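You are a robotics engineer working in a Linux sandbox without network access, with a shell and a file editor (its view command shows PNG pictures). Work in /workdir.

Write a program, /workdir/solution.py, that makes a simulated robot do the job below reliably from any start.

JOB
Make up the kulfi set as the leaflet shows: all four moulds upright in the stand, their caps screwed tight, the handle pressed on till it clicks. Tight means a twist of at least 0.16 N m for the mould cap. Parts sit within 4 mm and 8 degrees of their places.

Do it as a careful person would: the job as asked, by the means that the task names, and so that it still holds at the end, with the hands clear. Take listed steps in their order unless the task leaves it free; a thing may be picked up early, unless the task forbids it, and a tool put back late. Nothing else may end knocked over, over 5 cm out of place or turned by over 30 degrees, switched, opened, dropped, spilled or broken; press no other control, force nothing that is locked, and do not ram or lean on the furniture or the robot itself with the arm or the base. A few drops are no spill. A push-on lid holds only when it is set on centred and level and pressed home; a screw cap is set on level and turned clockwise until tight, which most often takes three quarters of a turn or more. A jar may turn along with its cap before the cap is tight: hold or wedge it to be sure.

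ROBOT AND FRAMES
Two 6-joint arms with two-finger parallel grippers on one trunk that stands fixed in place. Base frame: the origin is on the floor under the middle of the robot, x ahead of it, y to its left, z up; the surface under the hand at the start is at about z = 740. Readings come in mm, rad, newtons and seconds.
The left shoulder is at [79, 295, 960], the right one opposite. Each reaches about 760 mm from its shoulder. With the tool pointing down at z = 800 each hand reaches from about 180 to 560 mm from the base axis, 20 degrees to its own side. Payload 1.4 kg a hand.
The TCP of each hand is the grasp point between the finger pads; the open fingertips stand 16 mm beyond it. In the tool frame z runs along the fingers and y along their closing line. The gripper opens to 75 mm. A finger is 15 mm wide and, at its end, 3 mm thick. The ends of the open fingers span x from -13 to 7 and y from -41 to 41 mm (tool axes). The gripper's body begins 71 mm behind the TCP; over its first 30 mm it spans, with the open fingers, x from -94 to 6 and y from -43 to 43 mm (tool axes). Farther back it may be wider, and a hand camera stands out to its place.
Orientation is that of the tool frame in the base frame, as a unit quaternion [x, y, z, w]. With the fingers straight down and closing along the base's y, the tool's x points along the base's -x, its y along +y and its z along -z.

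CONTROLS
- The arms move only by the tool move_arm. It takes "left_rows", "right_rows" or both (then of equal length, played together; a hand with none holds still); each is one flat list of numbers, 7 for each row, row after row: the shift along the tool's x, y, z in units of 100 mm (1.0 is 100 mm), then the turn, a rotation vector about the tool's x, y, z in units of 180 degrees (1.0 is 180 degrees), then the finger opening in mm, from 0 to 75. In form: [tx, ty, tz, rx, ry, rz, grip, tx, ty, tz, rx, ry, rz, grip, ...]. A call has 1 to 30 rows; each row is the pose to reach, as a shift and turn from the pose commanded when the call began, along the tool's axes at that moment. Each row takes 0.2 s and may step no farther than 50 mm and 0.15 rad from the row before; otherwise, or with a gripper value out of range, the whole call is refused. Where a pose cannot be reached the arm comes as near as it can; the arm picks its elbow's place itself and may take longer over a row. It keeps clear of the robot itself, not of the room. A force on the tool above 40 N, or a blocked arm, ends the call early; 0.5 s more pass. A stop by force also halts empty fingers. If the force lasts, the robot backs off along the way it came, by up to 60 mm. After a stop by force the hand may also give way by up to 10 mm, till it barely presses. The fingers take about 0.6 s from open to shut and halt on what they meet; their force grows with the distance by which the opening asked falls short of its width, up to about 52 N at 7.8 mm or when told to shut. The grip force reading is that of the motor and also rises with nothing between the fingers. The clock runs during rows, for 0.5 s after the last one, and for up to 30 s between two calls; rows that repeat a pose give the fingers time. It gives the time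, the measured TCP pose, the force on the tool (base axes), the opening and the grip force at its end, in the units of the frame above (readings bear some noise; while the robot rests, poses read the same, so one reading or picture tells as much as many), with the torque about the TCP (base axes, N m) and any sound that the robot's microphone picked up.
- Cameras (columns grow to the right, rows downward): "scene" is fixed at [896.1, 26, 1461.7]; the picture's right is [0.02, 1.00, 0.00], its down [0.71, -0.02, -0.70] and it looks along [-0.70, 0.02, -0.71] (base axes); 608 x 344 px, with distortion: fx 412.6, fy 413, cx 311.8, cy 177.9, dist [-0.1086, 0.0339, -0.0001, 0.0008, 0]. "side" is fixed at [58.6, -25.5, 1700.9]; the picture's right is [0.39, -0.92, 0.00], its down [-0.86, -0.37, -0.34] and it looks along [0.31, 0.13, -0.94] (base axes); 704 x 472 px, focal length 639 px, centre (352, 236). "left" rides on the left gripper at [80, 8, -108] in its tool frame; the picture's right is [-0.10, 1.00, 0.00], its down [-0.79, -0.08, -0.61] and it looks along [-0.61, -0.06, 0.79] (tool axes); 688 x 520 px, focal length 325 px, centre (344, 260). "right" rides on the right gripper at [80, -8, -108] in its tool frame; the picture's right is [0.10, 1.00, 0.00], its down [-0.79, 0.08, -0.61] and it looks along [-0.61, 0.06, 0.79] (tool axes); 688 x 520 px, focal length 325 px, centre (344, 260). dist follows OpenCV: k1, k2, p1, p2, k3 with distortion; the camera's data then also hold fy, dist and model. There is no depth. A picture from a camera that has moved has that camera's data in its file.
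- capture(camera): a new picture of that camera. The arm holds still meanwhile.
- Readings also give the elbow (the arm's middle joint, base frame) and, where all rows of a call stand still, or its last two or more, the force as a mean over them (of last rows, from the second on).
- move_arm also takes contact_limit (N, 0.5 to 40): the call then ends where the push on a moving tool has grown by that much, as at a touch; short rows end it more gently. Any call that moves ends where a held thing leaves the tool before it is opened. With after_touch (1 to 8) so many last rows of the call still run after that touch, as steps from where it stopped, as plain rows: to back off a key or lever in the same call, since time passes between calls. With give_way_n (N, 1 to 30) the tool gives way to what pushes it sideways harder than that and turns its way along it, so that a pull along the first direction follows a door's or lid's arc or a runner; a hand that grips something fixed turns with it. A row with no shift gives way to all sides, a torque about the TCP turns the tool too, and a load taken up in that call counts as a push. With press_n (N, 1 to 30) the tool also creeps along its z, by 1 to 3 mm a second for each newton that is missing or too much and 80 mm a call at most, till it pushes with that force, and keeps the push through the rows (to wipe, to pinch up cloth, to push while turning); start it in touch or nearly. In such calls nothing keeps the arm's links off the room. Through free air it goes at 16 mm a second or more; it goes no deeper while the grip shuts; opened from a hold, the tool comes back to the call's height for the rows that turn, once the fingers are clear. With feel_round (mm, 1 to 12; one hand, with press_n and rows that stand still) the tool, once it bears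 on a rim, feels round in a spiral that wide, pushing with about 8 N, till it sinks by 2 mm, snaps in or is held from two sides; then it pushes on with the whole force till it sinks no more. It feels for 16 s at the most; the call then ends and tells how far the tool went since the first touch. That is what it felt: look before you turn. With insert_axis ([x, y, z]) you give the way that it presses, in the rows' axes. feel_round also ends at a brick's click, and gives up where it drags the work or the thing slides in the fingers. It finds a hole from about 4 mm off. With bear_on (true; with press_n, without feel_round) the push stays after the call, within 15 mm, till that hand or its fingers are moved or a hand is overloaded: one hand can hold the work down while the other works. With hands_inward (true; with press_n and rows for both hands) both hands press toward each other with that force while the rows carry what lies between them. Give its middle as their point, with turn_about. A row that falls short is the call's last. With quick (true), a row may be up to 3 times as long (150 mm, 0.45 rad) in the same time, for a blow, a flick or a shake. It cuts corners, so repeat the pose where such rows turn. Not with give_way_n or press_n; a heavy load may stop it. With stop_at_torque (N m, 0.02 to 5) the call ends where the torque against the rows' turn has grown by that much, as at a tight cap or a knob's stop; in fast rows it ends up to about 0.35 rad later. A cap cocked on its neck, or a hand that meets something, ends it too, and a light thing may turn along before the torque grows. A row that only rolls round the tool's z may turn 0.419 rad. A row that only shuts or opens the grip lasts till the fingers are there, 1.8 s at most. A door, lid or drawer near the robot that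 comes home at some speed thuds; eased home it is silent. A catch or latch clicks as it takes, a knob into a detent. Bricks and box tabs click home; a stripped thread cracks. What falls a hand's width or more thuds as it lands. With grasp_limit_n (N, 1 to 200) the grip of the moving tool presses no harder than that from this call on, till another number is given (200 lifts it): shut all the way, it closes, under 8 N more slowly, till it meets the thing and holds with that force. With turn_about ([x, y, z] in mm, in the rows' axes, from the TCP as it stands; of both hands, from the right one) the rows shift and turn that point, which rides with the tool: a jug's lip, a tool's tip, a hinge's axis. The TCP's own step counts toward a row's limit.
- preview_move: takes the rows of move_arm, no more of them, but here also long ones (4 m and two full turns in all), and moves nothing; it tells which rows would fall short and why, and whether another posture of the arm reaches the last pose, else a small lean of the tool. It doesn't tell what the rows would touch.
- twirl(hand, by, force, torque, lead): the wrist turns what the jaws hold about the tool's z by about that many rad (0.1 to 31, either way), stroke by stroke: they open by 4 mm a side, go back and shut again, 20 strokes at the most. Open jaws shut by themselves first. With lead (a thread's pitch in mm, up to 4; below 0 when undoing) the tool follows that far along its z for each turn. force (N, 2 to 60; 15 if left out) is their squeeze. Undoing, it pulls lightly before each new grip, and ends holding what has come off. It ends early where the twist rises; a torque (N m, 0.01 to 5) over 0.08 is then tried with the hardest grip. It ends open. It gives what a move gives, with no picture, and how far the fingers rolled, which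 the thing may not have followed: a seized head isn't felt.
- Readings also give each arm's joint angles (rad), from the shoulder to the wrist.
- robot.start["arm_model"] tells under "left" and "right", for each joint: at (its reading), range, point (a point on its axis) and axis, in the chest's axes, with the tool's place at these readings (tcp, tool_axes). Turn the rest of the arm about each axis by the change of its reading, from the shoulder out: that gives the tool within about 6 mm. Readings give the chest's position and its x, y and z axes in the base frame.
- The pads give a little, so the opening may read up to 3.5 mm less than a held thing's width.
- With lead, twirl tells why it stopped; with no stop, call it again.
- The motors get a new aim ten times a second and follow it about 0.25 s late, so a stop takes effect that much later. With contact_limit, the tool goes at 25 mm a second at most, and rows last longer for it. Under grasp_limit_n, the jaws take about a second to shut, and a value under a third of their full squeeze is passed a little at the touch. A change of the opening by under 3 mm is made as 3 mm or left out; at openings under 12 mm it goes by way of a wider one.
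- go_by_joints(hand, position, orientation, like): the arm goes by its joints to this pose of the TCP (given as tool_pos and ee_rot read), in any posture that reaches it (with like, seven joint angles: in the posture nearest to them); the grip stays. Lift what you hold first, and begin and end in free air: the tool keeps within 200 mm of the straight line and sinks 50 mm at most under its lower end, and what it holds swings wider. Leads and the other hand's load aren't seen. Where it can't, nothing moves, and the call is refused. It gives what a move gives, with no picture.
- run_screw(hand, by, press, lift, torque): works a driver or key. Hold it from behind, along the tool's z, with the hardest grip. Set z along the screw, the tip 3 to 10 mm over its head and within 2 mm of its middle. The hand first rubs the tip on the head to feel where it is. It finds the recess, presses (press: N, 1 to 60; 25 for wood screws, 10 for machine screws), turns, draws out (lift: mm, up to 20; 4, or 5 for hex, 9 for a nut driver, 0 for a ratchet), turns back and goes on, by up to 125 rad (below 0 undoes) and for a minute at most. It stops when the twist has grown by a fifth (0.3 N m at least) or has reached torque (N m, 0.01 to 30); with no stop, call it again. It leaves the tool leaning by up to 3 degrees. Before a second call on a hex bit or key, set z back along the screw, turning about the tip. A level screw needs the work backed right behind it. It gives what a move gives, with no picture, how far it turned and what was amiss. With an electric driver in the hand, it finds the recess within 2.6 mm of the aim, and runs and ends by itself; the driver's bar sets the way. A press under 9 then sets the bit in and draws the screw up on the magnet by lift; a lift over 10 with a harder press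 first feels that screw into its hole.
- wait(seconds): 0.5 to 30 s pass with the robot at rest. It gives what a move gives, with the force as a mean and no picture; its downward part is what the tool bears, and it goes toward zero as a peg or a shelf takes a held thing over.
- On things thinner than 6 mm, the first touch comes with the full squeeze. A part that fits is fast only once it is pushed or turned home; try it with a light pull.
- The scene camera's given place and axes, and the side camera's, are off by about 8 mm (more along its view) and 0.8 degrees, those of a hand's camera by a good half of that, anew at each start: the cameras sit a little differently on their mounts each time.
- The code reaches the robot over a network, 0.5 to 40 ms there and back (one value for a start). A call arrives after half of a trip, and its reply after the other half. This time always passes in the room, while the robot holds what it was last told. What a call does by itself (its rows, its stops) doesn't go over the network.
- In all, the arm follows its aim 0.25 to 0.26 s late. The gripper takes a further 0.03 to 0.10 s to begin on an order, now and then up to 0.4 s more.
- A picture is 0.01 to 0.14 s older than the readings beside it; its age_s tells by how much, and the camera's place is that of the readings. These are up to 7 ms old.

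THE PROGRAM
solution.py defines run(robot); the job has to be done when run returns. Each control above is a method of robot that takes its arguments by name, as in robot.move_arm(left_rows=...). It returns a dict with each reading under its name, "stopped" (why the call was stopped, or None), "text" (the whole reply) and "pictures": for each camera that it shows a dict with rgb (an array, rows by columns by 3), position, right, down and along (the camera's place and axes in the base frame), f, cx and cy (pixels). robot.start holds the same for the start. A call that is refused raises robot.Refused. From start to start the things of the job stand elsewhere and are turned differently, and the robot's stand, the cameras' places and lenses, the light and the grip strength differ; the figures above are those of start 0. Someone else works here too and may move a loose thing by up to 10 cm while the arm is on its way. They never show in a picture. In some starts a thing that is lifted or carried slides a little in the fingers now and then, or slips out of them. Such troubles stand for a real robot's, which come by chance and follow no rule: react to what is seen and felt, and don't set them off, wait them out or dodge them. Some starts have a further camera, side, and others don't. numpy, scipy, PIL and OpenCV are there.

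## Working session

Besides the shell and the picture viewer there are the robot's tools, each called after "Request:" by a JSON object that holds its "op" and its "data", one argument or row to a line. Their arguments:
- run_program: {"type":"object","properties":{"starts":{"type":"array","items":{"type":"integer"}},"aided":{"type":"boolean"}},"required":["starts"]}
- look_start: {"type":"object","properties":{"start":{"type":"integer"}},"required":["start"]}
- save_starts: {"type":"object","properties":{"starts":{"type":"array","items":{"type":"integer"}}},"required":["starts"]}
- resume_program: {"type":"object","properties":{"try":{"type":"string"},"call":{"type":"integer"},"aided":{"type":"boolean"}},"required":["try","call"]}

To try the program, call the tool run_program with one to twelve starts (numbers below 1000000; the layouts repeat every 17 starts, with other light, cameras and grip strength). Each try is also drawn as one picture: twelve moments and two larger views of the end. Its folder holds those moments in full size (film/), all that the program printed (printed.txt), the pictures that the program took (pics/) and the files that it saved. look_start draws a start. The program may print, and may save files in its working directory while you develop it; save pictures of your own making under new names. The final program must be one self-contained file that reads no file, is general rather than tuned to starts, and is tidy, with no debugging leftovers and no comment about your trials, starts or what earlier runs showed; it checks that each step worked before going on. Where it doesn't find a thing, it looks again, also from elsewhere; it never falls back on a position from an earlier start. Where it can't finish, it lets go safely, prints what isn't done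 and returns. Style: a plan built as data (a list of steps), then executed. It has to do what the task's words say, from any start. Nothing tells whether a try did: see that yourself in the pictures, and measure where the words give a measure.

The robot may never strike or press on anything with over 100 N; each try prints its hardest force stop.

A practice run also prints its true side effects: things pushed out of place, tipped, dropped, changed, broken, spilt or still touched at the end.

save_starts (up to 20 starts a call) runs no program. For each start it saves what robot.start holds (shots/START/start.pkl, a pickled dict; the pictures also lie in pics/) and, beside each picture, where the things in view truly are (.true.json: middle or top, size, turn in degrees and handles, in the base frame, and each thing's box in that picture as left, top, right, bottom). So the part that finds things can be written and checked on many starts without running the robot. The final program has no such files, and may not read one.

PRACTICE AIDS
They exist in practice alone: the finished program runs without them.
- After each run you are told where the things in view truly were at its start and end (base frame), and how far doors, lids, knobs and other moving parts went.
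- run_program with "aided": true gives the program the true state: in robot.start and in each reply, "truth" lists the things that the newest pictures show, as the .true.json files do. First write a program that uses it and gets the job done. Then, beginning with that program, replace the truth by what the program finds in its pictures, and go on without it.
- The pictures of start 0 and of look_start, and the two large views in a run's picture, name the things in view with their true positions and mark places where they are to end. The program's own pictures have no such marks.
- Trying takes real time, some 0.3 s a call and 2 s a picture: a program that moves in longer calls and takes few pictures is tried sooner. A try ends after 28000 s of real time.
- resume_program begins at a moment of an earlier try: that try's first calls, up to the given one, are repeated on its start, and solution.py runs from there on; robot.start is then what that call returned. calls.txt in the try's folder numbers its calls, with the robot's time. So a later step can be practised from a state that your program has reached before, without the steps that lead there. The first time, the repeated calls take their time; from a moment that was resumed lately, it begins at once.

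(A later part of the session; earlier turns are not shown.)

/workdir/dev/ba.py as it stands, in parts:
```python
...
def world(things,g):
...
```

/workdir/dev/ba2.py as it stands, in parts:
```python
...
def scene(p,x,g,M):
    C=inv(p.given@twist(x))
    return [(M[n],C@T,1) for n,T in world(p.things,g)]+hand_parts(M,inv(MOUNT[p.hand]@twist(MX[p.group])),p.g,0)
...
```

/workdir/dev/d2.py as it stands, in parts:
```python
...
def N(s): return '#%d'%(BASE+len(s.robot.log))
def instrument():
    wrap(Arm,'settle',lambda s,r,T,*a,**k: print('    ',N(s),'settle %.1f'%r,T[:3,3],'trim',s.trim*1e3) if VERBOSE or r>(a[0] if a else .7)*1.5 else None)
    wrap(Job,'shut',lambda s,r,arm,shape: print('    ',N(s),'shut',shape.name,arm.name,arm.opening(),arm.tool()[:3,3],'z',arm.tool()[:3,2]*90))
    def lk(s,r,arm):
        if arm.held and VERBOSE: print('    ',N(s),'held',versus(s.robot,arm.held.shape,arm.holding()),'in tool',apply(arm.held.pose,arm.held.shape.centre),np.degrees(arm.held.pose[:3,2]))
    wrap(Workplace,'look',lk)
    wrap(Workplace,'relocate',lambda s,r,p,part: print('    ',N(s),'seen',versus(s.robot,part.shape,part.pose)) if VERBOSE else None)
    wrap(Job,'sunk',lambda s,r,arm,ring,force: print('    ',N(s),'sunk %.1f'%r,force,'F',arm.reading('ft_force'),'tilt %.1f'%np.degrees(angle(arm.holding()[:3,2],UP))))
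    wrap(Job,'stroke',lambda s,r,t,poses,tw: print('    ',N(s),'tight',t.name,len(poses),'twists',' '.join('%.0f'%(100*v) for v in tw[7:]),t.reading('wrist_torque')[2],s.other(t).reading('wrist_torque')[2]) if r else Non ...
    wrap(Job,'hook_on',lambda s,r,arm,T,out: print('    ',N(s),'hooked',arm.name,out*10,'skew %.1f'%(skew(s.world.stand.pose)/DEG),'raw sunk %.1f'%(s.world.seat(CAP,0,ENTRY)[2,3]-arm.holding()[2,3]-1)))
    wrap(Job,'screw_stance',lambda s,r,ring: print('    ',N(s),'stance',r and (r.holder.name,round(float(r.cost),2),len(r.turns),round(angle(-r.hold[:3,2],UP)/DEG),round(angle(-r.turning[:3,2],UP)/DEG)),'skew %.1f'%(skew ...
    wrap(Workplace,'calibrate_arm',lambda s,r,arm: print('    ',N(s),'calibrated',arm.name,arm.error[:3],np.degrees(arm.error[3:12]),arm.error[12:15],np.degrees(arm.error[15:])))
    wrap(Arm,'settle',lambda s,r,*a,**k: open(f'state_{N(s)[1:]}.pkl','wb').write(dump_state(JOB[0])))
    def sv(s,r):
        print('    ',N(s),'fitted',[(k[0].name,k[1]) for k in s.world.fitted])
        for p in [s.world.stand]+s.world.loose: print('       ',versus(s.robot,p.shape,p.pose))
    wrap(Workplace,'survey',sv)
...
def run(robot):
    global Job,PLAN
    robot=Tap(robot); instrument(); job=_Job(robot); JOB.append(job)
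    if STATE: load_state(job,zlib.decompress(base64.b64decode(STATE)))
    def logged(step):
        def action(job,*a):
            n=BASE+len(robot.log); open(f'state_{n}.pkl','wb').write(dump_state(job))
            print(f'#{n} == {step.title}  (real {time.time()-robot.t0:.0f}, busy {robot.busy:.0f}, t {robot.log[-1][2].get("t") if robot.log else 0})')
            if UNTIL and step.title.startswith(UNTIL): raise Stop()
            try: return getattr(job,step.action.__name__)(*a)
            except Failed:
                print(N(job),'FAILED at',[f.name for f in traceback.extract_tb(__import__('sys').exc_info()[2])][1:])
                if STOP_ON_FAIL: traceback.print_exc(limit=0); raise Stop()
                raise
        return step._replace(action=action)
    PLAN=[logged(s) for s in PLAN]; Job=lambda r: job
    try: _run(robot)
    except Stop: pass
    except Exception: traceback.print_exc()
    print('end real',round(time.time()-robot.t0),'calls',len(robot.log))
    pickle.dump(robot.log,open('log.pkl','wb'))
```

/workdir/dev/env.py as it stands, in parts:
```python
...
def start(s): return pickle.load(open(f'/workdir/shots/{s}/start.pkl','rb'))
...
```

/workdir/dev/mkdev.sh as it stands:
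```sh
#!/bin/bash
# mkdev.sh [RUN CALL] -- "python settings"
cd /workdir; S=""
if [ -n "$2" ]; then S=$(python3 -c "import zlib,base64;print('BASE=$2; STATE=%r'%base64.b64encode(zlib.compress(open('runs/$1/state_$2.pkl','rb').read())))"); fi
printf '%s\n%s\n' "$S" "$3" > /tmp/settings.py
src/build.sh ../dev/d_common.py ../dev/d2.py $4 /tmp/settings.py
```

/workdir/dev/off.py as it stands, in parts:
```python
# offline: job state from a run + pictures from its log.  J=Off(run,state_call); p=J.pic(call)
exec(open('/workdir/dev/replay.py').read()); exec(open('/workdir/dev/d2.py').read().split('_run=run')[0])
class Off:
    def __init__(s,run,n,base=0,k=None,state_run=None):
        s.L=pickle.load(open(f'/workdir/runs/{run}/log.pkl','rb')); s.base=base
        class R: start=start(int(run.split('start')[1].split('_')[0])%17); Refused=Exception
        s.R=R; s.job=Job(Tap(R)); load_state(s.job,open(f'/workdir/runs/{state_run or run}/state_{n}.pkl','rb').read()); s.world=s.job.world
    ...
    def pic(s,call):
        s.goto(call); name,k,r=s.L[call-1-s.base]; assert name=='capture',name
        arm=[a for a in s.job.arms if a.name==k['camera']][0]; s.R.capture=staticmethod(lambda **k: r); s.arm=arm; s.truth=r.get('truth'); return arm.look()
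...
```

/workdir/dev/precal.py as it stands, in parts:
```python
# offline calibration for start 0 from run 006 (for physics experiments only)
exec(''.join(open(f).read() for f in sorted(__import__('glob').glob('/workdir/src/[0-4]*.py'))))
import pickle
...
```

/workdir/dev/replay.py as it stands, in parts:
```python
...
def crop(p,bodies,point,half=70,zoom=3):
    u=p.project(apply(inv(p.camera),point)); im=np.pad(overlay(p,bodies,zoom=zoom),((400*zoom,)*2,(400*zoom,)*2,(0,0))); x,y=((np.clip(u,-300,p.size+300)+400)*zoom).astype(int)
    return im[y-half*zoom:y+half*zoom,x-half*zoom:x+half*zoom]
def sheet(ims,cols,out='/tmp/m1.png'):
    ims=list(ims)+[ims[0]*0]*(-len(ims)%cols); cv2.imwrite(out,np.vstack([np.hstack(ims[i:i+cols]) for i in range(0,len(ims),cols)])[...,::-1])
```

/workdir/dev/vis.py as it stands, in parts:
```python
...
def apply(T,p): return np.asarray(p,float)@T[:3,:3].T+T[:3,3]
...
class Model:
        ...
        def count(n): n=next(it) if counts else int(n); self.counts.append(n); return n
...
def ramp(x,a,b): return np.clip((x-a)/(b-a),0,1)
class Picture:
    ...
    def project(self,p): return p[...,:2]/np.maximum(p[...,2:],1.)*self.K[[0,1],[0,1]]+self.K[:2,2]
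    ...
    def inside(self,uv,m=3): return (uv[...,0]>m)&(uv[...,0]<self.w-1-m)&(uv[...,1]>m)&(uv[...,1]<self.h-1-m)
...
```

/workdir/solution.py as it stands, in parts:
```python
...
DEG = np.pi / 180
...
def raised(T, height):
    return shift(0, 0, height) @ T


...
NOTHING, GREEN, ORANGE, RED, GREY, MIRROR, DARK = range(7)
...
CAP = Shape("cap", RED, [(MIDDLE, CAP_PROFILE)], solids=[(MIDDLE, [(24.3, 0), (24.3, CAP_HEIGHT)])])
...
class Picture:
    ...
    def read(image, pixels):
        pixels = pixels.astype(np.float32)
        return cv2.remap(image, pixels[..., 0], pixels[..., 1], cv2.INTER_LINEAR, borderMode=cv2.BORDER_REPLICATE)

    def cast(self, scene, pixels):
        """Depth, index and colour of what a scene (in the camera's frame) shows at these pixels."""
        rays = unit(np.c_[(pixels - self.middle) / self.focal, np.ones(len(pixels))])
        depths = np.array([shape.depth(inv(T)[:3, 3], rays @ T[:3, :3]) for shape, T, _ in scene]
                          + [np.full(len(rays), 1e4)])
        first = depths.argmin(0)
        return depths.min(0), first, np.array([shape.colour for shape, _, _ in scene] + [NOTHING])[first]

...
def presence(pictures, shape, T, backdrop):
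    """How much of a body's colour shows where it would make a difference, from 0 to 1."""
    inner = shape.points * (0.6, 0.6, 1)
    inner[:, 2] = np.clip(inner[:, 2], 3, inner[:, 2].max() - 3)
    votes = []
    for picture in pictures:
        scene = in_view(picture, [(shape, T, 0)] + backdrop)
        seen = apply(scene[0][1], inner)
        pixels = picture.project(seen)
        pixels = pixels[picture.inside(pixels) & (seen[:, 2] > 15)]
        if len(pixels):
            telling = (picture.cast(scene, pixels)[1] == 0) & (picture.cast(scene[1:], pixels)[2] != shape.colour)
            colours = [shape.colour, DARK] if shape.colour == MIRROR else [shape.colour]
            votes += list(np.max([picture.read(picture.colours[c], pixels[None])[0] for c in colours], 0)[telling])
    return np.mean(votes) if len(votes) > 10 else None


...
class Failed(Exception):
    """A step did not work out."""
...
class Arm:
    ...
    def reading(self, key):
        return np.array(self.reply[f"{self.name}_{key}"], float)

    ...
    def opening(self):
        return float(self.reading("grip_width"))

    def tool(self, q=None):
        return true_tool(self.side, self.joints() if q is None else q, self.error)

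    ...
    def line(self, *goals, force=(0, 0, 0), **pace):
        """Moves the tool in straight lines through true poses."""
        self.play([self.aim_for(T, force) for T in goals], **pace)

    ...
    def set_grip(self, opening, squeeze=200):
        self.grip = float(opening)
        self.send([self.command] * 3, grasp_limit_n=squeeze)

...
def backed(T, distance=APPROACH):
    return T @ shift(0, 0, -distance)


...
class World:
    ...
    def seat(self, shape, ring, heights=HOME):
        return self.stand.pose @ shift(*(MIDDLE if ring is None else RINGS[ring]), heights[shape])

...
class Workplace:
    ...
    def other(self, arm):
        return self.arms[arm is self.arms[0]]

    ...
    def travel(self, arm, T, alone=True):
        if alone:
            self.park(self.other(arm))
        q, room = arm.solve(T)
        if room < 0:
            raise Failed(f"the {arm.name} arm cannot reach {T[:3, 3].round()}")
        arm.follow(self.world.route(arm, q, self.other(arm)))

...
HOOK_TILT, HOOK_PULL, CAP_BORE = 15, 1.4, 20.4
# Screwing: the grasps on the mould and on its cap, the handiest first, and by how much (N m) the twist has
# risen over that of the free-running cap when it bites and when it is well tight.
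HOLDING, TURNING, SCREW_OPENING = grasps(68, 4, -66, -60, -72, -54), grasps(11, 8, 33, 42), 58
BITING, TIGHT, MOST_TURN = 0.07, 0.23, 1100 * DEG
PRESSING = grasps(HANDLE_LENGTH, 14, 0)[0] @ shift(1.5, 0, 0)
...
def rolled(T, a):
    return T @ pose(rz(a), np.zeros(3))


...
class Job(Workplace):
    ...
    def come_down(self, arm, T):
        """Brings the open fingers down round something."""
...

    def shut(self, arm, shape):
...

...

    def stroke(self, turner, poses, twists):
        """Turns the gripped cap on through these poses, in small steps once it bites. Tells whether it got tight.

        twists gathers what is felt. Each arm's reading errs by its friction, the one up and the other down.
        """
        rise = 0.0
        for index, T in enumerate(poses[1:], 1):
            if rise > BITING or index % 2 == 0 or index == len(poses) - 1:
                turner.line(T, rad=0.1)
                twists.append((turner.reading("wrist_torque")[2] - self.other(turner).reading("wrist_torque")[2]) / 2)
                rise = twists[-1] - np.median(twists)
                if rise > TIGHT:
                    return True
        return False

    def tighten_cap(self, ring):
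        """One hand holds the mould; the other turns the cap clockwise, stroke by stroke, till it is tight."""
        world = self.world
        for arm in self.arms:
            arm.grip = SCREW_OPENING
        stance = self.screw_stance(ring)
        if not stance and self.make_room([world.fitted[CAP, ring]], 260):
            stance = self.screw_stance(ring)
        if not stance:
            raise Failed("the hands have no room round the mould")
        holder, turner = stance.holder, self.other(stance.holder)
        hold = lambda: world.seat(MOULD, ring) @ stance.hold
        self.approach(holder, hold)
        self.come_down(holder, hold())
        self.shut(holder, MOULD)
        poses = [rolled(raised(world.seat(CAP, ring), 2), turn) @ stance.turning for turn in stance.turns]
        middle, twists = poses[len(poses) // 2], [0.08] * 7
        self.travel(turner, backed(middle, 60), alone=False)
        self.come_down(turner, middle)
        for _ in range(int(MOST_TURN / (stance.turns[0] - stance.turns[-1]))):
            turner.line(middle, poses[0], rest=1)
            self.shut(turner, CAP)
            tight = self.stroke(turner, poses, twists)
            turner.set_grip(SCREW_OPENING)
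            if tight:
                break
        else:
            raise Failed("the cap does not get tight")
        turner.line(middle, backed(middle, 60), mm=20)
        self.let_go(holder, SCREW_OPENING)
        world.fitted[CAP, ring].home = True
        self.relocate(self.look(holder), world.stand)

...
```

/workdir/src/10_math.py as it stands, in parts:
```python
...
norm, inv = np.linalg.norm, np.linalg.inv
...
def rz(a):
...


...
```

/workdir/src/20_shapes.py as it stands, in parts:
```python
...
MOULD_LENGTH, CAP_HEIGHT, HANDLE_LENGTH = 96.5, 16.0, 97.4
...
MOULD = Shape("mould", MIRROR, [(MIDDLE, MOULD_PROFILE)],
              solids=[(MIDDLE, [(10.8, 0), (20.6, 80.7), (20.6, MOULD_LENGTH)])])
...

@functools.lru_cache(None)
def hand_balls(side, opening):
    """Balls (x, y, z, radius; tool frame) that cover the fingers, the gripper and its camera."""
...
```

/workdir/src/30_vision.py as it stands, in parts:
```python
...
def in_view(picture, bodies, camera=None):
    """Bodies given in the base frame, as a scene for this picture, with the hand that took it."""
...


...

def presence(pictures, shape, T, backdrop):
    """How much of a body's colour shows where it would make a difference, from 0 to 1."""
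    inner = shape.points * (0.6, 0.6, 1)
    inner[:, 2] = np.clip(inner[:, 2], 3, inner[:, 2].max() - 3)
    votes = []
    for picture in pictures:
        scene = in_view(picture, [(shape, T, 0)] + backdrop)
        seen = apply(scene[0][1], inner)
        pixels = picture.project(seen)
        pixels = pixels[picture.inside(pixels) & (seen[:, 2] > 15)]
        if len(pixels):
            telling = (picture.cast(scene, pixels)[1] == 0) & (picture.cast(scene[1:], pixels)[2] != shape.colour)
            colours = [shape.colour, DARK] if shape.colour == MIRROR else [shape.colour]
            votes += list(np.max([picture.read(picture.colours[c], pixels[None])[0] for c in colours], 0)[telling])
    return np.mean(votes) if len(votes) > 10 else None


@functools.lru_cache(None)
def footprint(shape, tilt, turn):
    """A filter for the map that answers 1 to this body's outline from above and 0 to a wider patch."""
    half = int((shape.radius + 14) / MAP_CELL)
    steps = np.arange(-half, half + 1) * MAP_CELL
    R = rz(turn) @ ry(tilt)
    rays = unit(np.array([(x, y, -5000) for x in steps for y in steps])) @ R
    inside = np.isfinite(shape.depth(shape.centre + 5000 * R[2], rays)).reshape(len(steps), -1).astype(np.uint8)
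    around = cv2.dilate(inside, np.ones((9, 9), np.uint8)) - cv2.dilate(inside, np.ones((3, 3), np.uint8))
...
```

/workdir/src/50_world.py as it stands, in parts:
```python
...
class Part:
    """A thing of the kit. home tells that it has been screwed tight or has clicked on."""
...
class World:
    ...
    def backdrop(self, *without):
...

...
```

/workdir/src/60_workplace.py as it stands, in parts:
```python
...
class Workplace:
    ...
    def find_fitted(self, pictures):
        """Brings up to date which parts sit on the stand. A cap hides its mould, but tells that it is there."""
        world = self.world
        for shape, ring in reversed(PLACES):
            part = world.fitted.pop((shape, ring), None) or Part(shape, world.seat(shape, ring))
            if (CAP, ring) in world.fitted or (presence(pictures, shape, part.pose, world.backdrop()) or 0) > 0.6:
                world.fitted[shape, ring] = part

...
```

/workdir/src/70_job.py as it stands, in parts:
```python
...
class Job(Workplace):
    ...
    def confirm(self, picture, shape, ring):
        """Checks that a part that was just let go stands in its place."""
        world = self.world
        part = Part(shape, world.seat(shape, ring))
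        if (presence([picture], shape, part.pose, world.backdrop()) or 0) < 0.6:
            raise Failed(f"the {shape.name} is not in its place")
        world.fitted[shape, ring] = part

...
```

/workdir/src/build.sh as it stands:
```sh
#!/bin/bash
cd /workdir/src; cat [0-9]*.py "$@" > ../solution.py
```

```bash
cd /workdir; cat > dev/ed.py <<'EOF'
def sub(p,a,b):
    s=open(p).read(); assert s.count(a)==1,(p,a,s.count(a)); open(p,'w').write(s.replace(a,b))
def cut(p,a,b,new):
    s=open(p).read(); i=s.index(a); j=s.index(b,i) if b else len(s); open(p,'w').write(s[:i]+new+s[j:])
M,S,V,A,W,K,J,R=['/workdir/src/'+n+'.py' for n in '10_math 20_shapes 30_vision 40_arm 50_world 60_workplace 70_job 90_run'.split()]
D2='/workdir/dev/d2.py'
EOF
python3 - <<'EOF'
exec(open('/workdir/dev/ed.py').read())
sub(V,'''            telling = (picture.cast(scene, pixels)[1] == 0) & (picture.cast(scene[1:], pixels)[2] != shape.colour)
            colours = [shape.colour, DARK] if shape.colour == MIRROR else [shape.colour]
''','''            telling = (picture.cast(scene, pixels)[1] == 0) & ~np.isin(picture.cast(scene[1:], pixels)[2], colours)
''')
sub(V,'''    votes = []
''','''    colours, votes = [MIRROR, GREY, DARK, NOTHING] if shape.colour == MIRROR else [shape.colour], []
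''')
cut(J,'    def stroke','    def tighten_cap','''    def stroke(self, turner, at, turn, last, twists):
        """Turns the gripped cap from one angle to the last, in ever smaller steps as it bites. Tells whether it got tight.

        twists gathers what is felt. Each arm's reading errs by its friction, the one up and the other down.
        """
        rise = 0.0
        while turn > last + DEG and rise < TIGHT:
            turn = max(turn - np.interp(rise, (0.06, 0.08, 0.17), (16, 8, 4)) * DEG, last)
            turner.line(at(turn), rad=0.1)
            twists.append((turner.reading("wrist_torque")[2] - self.other(turner).reading("wrist_torque")[2]) / 2)
            rise = twists[-1] - np.median(twists)
        return rise >= TIGHT

''')
cut(J,'        poses = [rolled(raised','        else:\n            raise Failed("the cap does not get tight")','''        at = lambda turn: rolled(raised(world.seat(CAP, ring), 2), turn) @ stance.turning
        first, last = stance.turns[0], stance.turns[-1]
        middle, twists = at((first + last) / 2), [FREE_RUNNING] * 7
        self.travel(turner, backed(middle, 60), alone=False)
        self.come_down(turner, middle)
        for _ in range(int(MOST_TURN / (first - last))):
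            turner.line(middle, at(first), rest=1)
            self.shut(turner, CAP)
            tight = self.stroke(turner, at, first, last, twists)
            turner.set_grip(SCREW_OPENING)
            if tight:
                break
''')
sub(J,'''# Screwing: the grasps on the mould and on its cap, the handiest first, and by how much (N m) the twist has
# risen over that of the free-running cap when it bites and when it is well tight.
''','''# Screwing: the grasps on the mould and on its cap, the handiest first; the twist (N m) of a cap that still
# runs free, and by how much it has risen when the cap is well tight.
''')
sub(J,'BITING, TIGHT, MOST_TURN = 0.07, 0.23','FREE_RUNNING, TIGHT, MOST_TURN = 0.08, 0.23')
sub(D2,"lambda s,r,t,poses,tw: print('    ',N(s),'tight',t.name,len(poses),","lambda s,r,t,at,a,b,tw: print('    ',N(s),'tight',t.name,round((a-b)/DEG),")
sub(D2,"print('    ',N(s),'shut',shape.name,arm.name,arm.opening(),arm.tool()[:3,3],'z',arm.tool()[:3,2]*90))","print('    ',N(s),'shut',shape.name,arm.name,arm.opening(),arm.reading('grasp_force'),arm.tool()[:3,3],'z',arm.tool()[:3,2]*90) if s.other(arm).grip else None)")
sub(D2,"    pickle.dump(robot.log,open('log.pkl','wb'))","    save_log(robot)")
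sub(D2,"JOB=[];","""def save_log(robot):
    for n,k,r in robot.log:
        for p in r.get('pictures',{}).values():
            if p['rgb'].ndim==3: p['rgb']=cv2.imencode('.jpg',p['rgb'][...,::-1],[cv2.IMWRITE_JPEG_QUALITY,97,cv2.IMWRITE_JPEG_SAMPLING_FACTOR,cv2.IMWRITE_JPEG_SAMPLING_FACTOR_444])[1]
    pickle.dump(robot.log,open('log.pkl','wb'))
def load_log(path):
    L=pickle.load(open(path,'rb'))
    for n,k,r in L:
        for p in r.get('pictures',{}).values():
            if p['rgb'].ndim<3: p['rgb']=cv2.imdecode(p['rgb'],1)[...,::-1].copy()
    return L
QUICK=False
JOB=[];""")
sub(D2,"    if STATE: load_state","""    if QUICK:   # only one cap is screwed all the way
        full=int(abs(robot.start['left_tool_pos'][0])*10)%4; _t=_Job.tighten_cap; _s=_Job.stroke; cur=[0]
        def tighten_cap(s,ring): cur[0]=ring; return _t(s,ring)
        _Job.tighten_cap=tighten_cap; _Job.stroke=lambda s,*a: _s(s,*a) or cur[0]!=full
    if STATE: load_state""")
sub('/workdir/dev/off.py',"pickle.load(open(f'/workdir/runs/{run}/log.pkl','rb'))","load_log(f'/workdir/runs/{run}/log.pkl')")
EOF
ls runs/019_start0 runs/026_start0 runs/018_start0 runs/017_start0 | grep -v png | tr '\n' ' '; grep -o "BASE=[0-9]*;" runs/019_start0/solution.py runs/026_start0/solution.py runs/029_start0/solution.py runs/018_start0/solution.py
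```

```text
runs/017_start0: calls.txt log.pkl printed.txt solution.py state_0.pkl state_46.pkl  runs/018_start0: calls.txt log.pkl printed.txt solution.py state_0.pkl state_47.pkl state_60.pkl state_75.pkl  runs/019_start0: calls.txt log.pkl printed.txt solution.py state_119.pkl state_164.pkl state_189.pkl state_75.pkl state_96.pkl  runs/026_start0: calls.txt film log.pkl printed.txt solution.py state_189.pkl state_193.pkl state_195.pkl state_202.pkl state_209.pkl state_212.pkl state_213.pkl state_227.pkl state_241.pkl state_255.pkl state_269.pkl state_283.pkl state_297.pkl state_311.pkl state_325.pkl state_339.pkl runs/019_start0/solution.py:BASE=0;
runs/019_start0/solution.py:BASE=75;
runs/026_start0/solution.py:BASE=0;
runs/026_start0/solution.py:BASE=189;
runs/029_start0/solution.py:BASE=0;
runs/029_start0/solution.py:BASE=209;
runs/018_start0/solution.py:BASE=0;
```

```bash
cd /workdir; cat > /tmp/a.py <<'EOF'
exec(open('/workdir/dev/off.py').read())
VERBOSE=False
for run,n,base in (('018_start0',60,0),('019_start0',189,75),('026_start0',189,189)):
    J=Off(run,n,base); w=J.world
    caps=[i for i,(name,k,r) in enumerate(J.L,1+base) if name=='capture' and k['camera']!='scene']
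    for c in caps:
        if run[:3]=='018' and not 47<c<62 or run[:3]=='026' and c>205: continue
        p=J.pic(c); out=[]; F=dict(w.fitted)
        tr=[o for o in J.truth if o['name']=='kulfi mould']
        there=[any(norm(np.array(o['centre'])-apply(w.seat(MOULD,r),MOULD.centre))<10 for o in tr) for r in range(4)]
        for r in range(4):
            w.fitted={(MOULD,k):Part(MOULD,w.seat(MOULD,k)) for k in range(4) if there[k] and k!=r}
            v=presence([p],MOULD,w.seat(MOULD,r),w.backdrop()); out.append(('+' if there[r] else '-')+('None' if v is None else '%.2f'%v))
        if any('None' not in o for o in out): print(run,c,J.arm.name,*out)
EOF
python3 /tmp/a.py
```

```text
018_start0 49 left -0.27 -0.00 -0.04 -0.16
018_start0 51 left -None -0.04 -0.06 -None
018_start0 53 left -0.05 -0.00 -0.00 -0.00
018_start0 56 right -0.13 -0.01 -0.00 -0.19
018_start0 58 right -None -0.13 -0.04 -None
018_start0 60 right -0.06 -0.05 -0.01 -0.05
019_start0 85 left -None -None -0.07 -0.31
019_start0 87 right -0.57 -0.29 -0.11 -0.38
019_start0 96 right -None -0.13 -0.09 +0.00
019_start0 99 left -0.00 -0.00 -None +None
019_start0 105 left -0.00 -0.00 -None +None
019_start0 109 right -None -0.13 -0.11 +0.00
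019_start0 119 right +0.91 -0.00 -0.16 +0.85
019_start0 131 left +0.00 -0.00 -None +None
019_start0 138 left +0.00 -0.00 -None +None
019_start0 140 left +0.00 -0.00 -None +None
019_start0 149 left +0.00 -0.00 -None +None
019_start0 151 left +None -0.04 -0.70 +None
019_start0 153 right +0.93 -0.88 -0.44 +0.85
019_start0 164 right +None -0.33 +0.90 +0.00
019_start0 178 right +0.97 -0.20 +0.93 +0.80
019_start0 189 right +0.98 +0.87 +0.92 +0.81
019_start0 192 left +None +None +1.00 +None
026_start0 192 left +None +None +1.00 +None
026_start0 198 left +None +None +0.99 +None
026_start0 201 left +0.47 +0.95 +None +0.92
```

```bash
cd /workdir; cat > /tmp/a.py <<'EOF'
exec(open('/workdir/dev/off.py').read())
ims=[]
J=Off('019_start0',189,75); w=J.world
for c in (96,119,164,189,192): p=J.pic(c); ims.append(crop(p,[],apply(w.stand.pose,(0,0,50)),110,2))
J=Off('026_start0',189,189); w=J.world
for c in (198,201,209,215): 
    try: p=J.pic(c); ims.append(crop(p,[],apply(w.stand.pose,(0,0,50)),110,2))
    except AssertionError: print(c)
sheet(ims,3)
EOF
python3 /tmp/a.py
```

```text
215Traceback (most recent call last):
  File "/tmp/a.py", line 9, in <module>
    sheet(ims,3)
    ~~~~~^^^^^^^
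  File "<string>", line 21, in sheet
    return _nx.concatenate(arrs, 1, dtype=dtype, casting=casting)
           ~~~~~~~~~~~~~~~^^^^^^^^^^^^^^^^^^^^^^^^^^^^^^^^^^^^^^^
ValueError: all the input array dimensions except for the concatenation axis must match exactly, but along dimension 0, the array at index 0 has size 440 and the array at index 1 has size 0
```

View /tmp/m1.png

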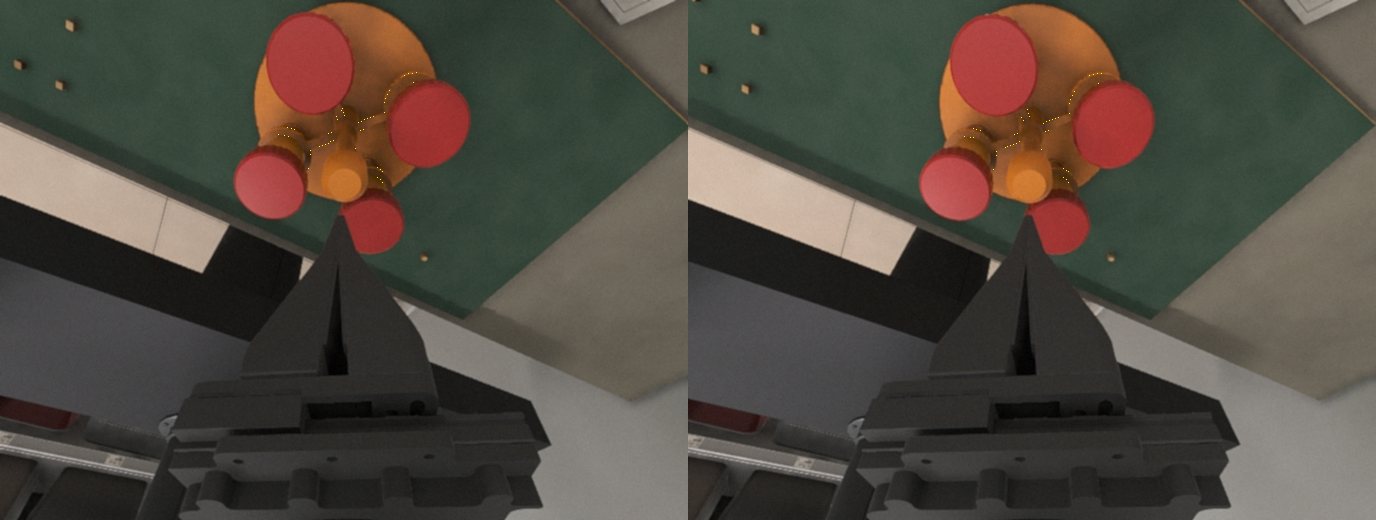

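```bash
cd /workdir; cat > /tmp/a.py <<'EOF'
exec(open('/workdir/dev/off.py').read())
ims=[]
J=Off('019_start0',189,75); w=J.world
for c in (96,119,164,189): p=J.pic(c); ims.append(p.rgb[:330])
J=Off('026_start0',189,189); w=J.world
for c in (201,209): p=J.pic(c); ims.append(p.rgb[:330])
sheet(ims,2)
EOF
python3 /tmp/a.py
```

```text
(no output)
```

View /tmp/m1.png

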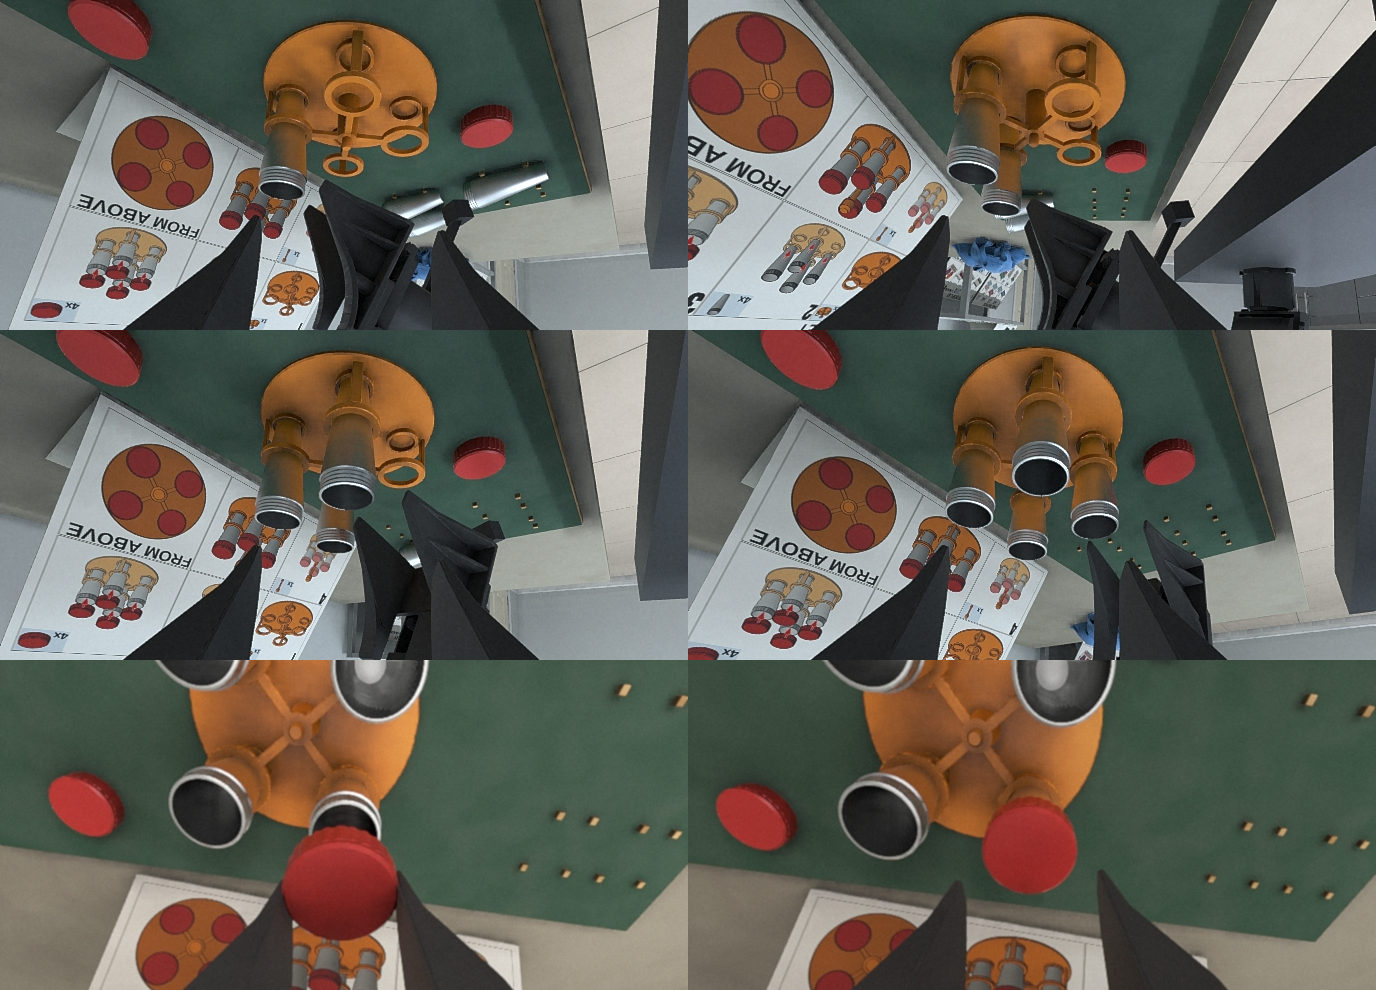

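```bash
cd /workdir; python3 - <<'EOF'
exec(open('/workdir/dev/ed.py').read())
cut(V,'def presence','@functools.lru_cache(None)\ndef footprint','''def presence(pictures, shape, T, backdrop):
    """How surely a body shows at pose T, from 0 to 1: by its colour or, if it mirrors, by a dark mouth in a bright rim."""
    if shape.colour == MIRROR:
        circles = np.array([[rz(a) @ (r, 0, MOULD_LENGTH) for a in np.arange(0, 360, 12) * DEG] for r in (11, *range(15, 25))])
        inner = circles[0]
    else:
        inner = shape.points * (0.6, 0.6, 1)
        inner[:, 2] = np.clip(inner[:, 2], 3, inner[:, 2].max() - 3)
    votes = []
    for picture in pictures:
        scene = in_view(picture, [(shape, T, 0)] + backdrop)
        seen = apply(scene[0][1], inner)
        pixels = picture.project(seen)
        telling = picture.inside(pixels) & (seen[:, 2] > 15) & (picture.cast(scene, pixels)[1] == 0)
        if shape.colour == MIRROR:
            tones = picture.read(picture.tones, picture.project(apply(scene[0][1], circles)))
            vote = ramp(tones[1:].min(2).max(0) - tones[0].max(1), 0.04, 0.16)
        else:
            vote = picture.read(picture.colours[shape.colour], pixels[None])[0]
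            telling &= picture.cast(scene[1:], pixels)[2] != shape.colour
        votes += list(vote[telling])
    return np.mean(votes) if len(votes) > 10 else 0.0


''')
sub(K,'(presence(pictures, shape, part.pose, world.backdrop()) or 0)','presence(pictures, shape, part.pose, world.backdrop())')
sub(J,'(presence([picture], shape, part.pose, world.backdrop()) or 0)','presence([picture], shape, part.pose, world.backdrop())')
EOF
cat > /tmp/a.py <<'EOF'
exec(open('/workdir/dev/off.py').read())
VERBOSE=False
for run,n,base in (('018_start0',60,0),('019_start0',189,75),('026_start0',189,189)):
    J=Off(run,n,base); w=J.world
    caps=[i for i,(name,k,r) in enumerate(J.L,1+base) if name=='capture' and k['camera']!='scene']
    for c in caps:
        if run[:3]=='018' and not 3<c<62 or run[:3]=='026' and c>205: continue
        p=J.pic(c); out=[]; F=dict(w.fitted)
        tr=[o for o in J.truth if o['name']=='kulfi mould']
        there=[any(norm(np.array(o['centre'])-apply(w.seat(MOULD,r),MOULD.centre))<10 for o in tr) for r in range(4)]
        for r in range(4):
            w.fitted={(MOULD,k):Part(MOULD,w.seat(MOULD,k)) for k in range(4) if there[k] and k!=r}
            v=presence([p],MOULD,w.seat(MOULD,r),w.backdrop()); out.append(('+' if there[r] else '-')+('None' if v is None else '%.2f'%v))
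        if any('0.00' not in o for o in out): print(run,c,J.arm.name,*out)
EOF
python3 /tmp/a.py
```

```text
018_start0 5 left -0.15 -0.00 -0.00 -0.04
018_start0 6 left -0.16 -0.00 -0.00 -0.03
018_start0 8 left -0.00 -0.17 -0.10 -0.01
018_start0 10 left -0.15 -0.00 -0.00 -0.00
018_start0 12 left -0.00 -0.04 -0.39 -0.17
018_start0 14 left -0.08 -0.00 -0.00 -0.22
018_start0 17 left -0.00 -0.09 -0.00 -0.00
018_start0 24 left -0.04 -0.00 -0.00 -0.00
018_start0 27 right -0.17 -0.00 -0.00 -0.30
018_start0 28 right -0.16 -0.00 -0.00 -0.30
018_start0 30 right -0.02 -0.27 -0.11 -0.00
018_start0 32 right -0.17 -0.00 -0.00 -0.12
018_start0 34 right -0.08 -0.19 -0.04 -0.00
018_start0 36 right -0.31 -0.00 -0.00 -0.00
018_start0 41 right -0.06 -0.00 -0.00 -0.01
018_start0 45 right -0.14 -0.00 -0.00 -0.29
018_start0 49 left -0.00 -0.00 -0.00 -0.09
018_start0 53 left -0.04 -0.00 -0.00 -0.00
018_start0 56 right -0.01 -0.00 -0.00 -0.00
018_start0 58 right -0.00 -0.34 -0.00 -0.00
018_start0 60 right -0.16 -0.51 -0.00 -0.08
019_start0 85 left -0.57 -0.00 -0.02 -0.04
019_start0 87 right -0.07 -0.15 -0.00 -0.08
019_start0 96 right -0.13 -0.42 -0.00 +0.84
019_start0 107 left -0.08 -0.06 -0.00 +0.32
019_start0 109 right -0.33 -0.40 -0.00 +0.91
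019_start0 119 right +1.00 -0.00 -0.00 +0.97
019_start0 151 left +0.00 -0.20 -0.07 +0.23
019_start0 153 right +0.97 -0.12 -0.01 +0.97
019_start0 164 right +1.00 -0.00 +0.87 +0.97
019_start0 176 left +0.33 -0.38 +0.03 +0.00
019_start0 178 right +1.00 -0.00 +1.00 +1.00
019_start0 189 right +1.00 +0.91 +1.00 +1.00
026_start0 201 left +0.45 +1.00 +0.00 +1.00
```

```bash
cd /workdir; dev/mkdev.sh "" "" "VERBOSE=True; QUICK=True"; python3 -c "exec(open('solution.py').read())"; cat > dev/brief.sh <<'EOF'
#!/bin/bash
# brief.sh RUNDIR... : the notable lines
for d in "$@"; do echo "=== $d"; grep -v "settle [012]\.\| held \|presence\| seen \| shut \|^        " $d/printed.txt | cut -c1-200; done
EOF
chmod +x dev/brief.sh
```

```text
(no output)
```

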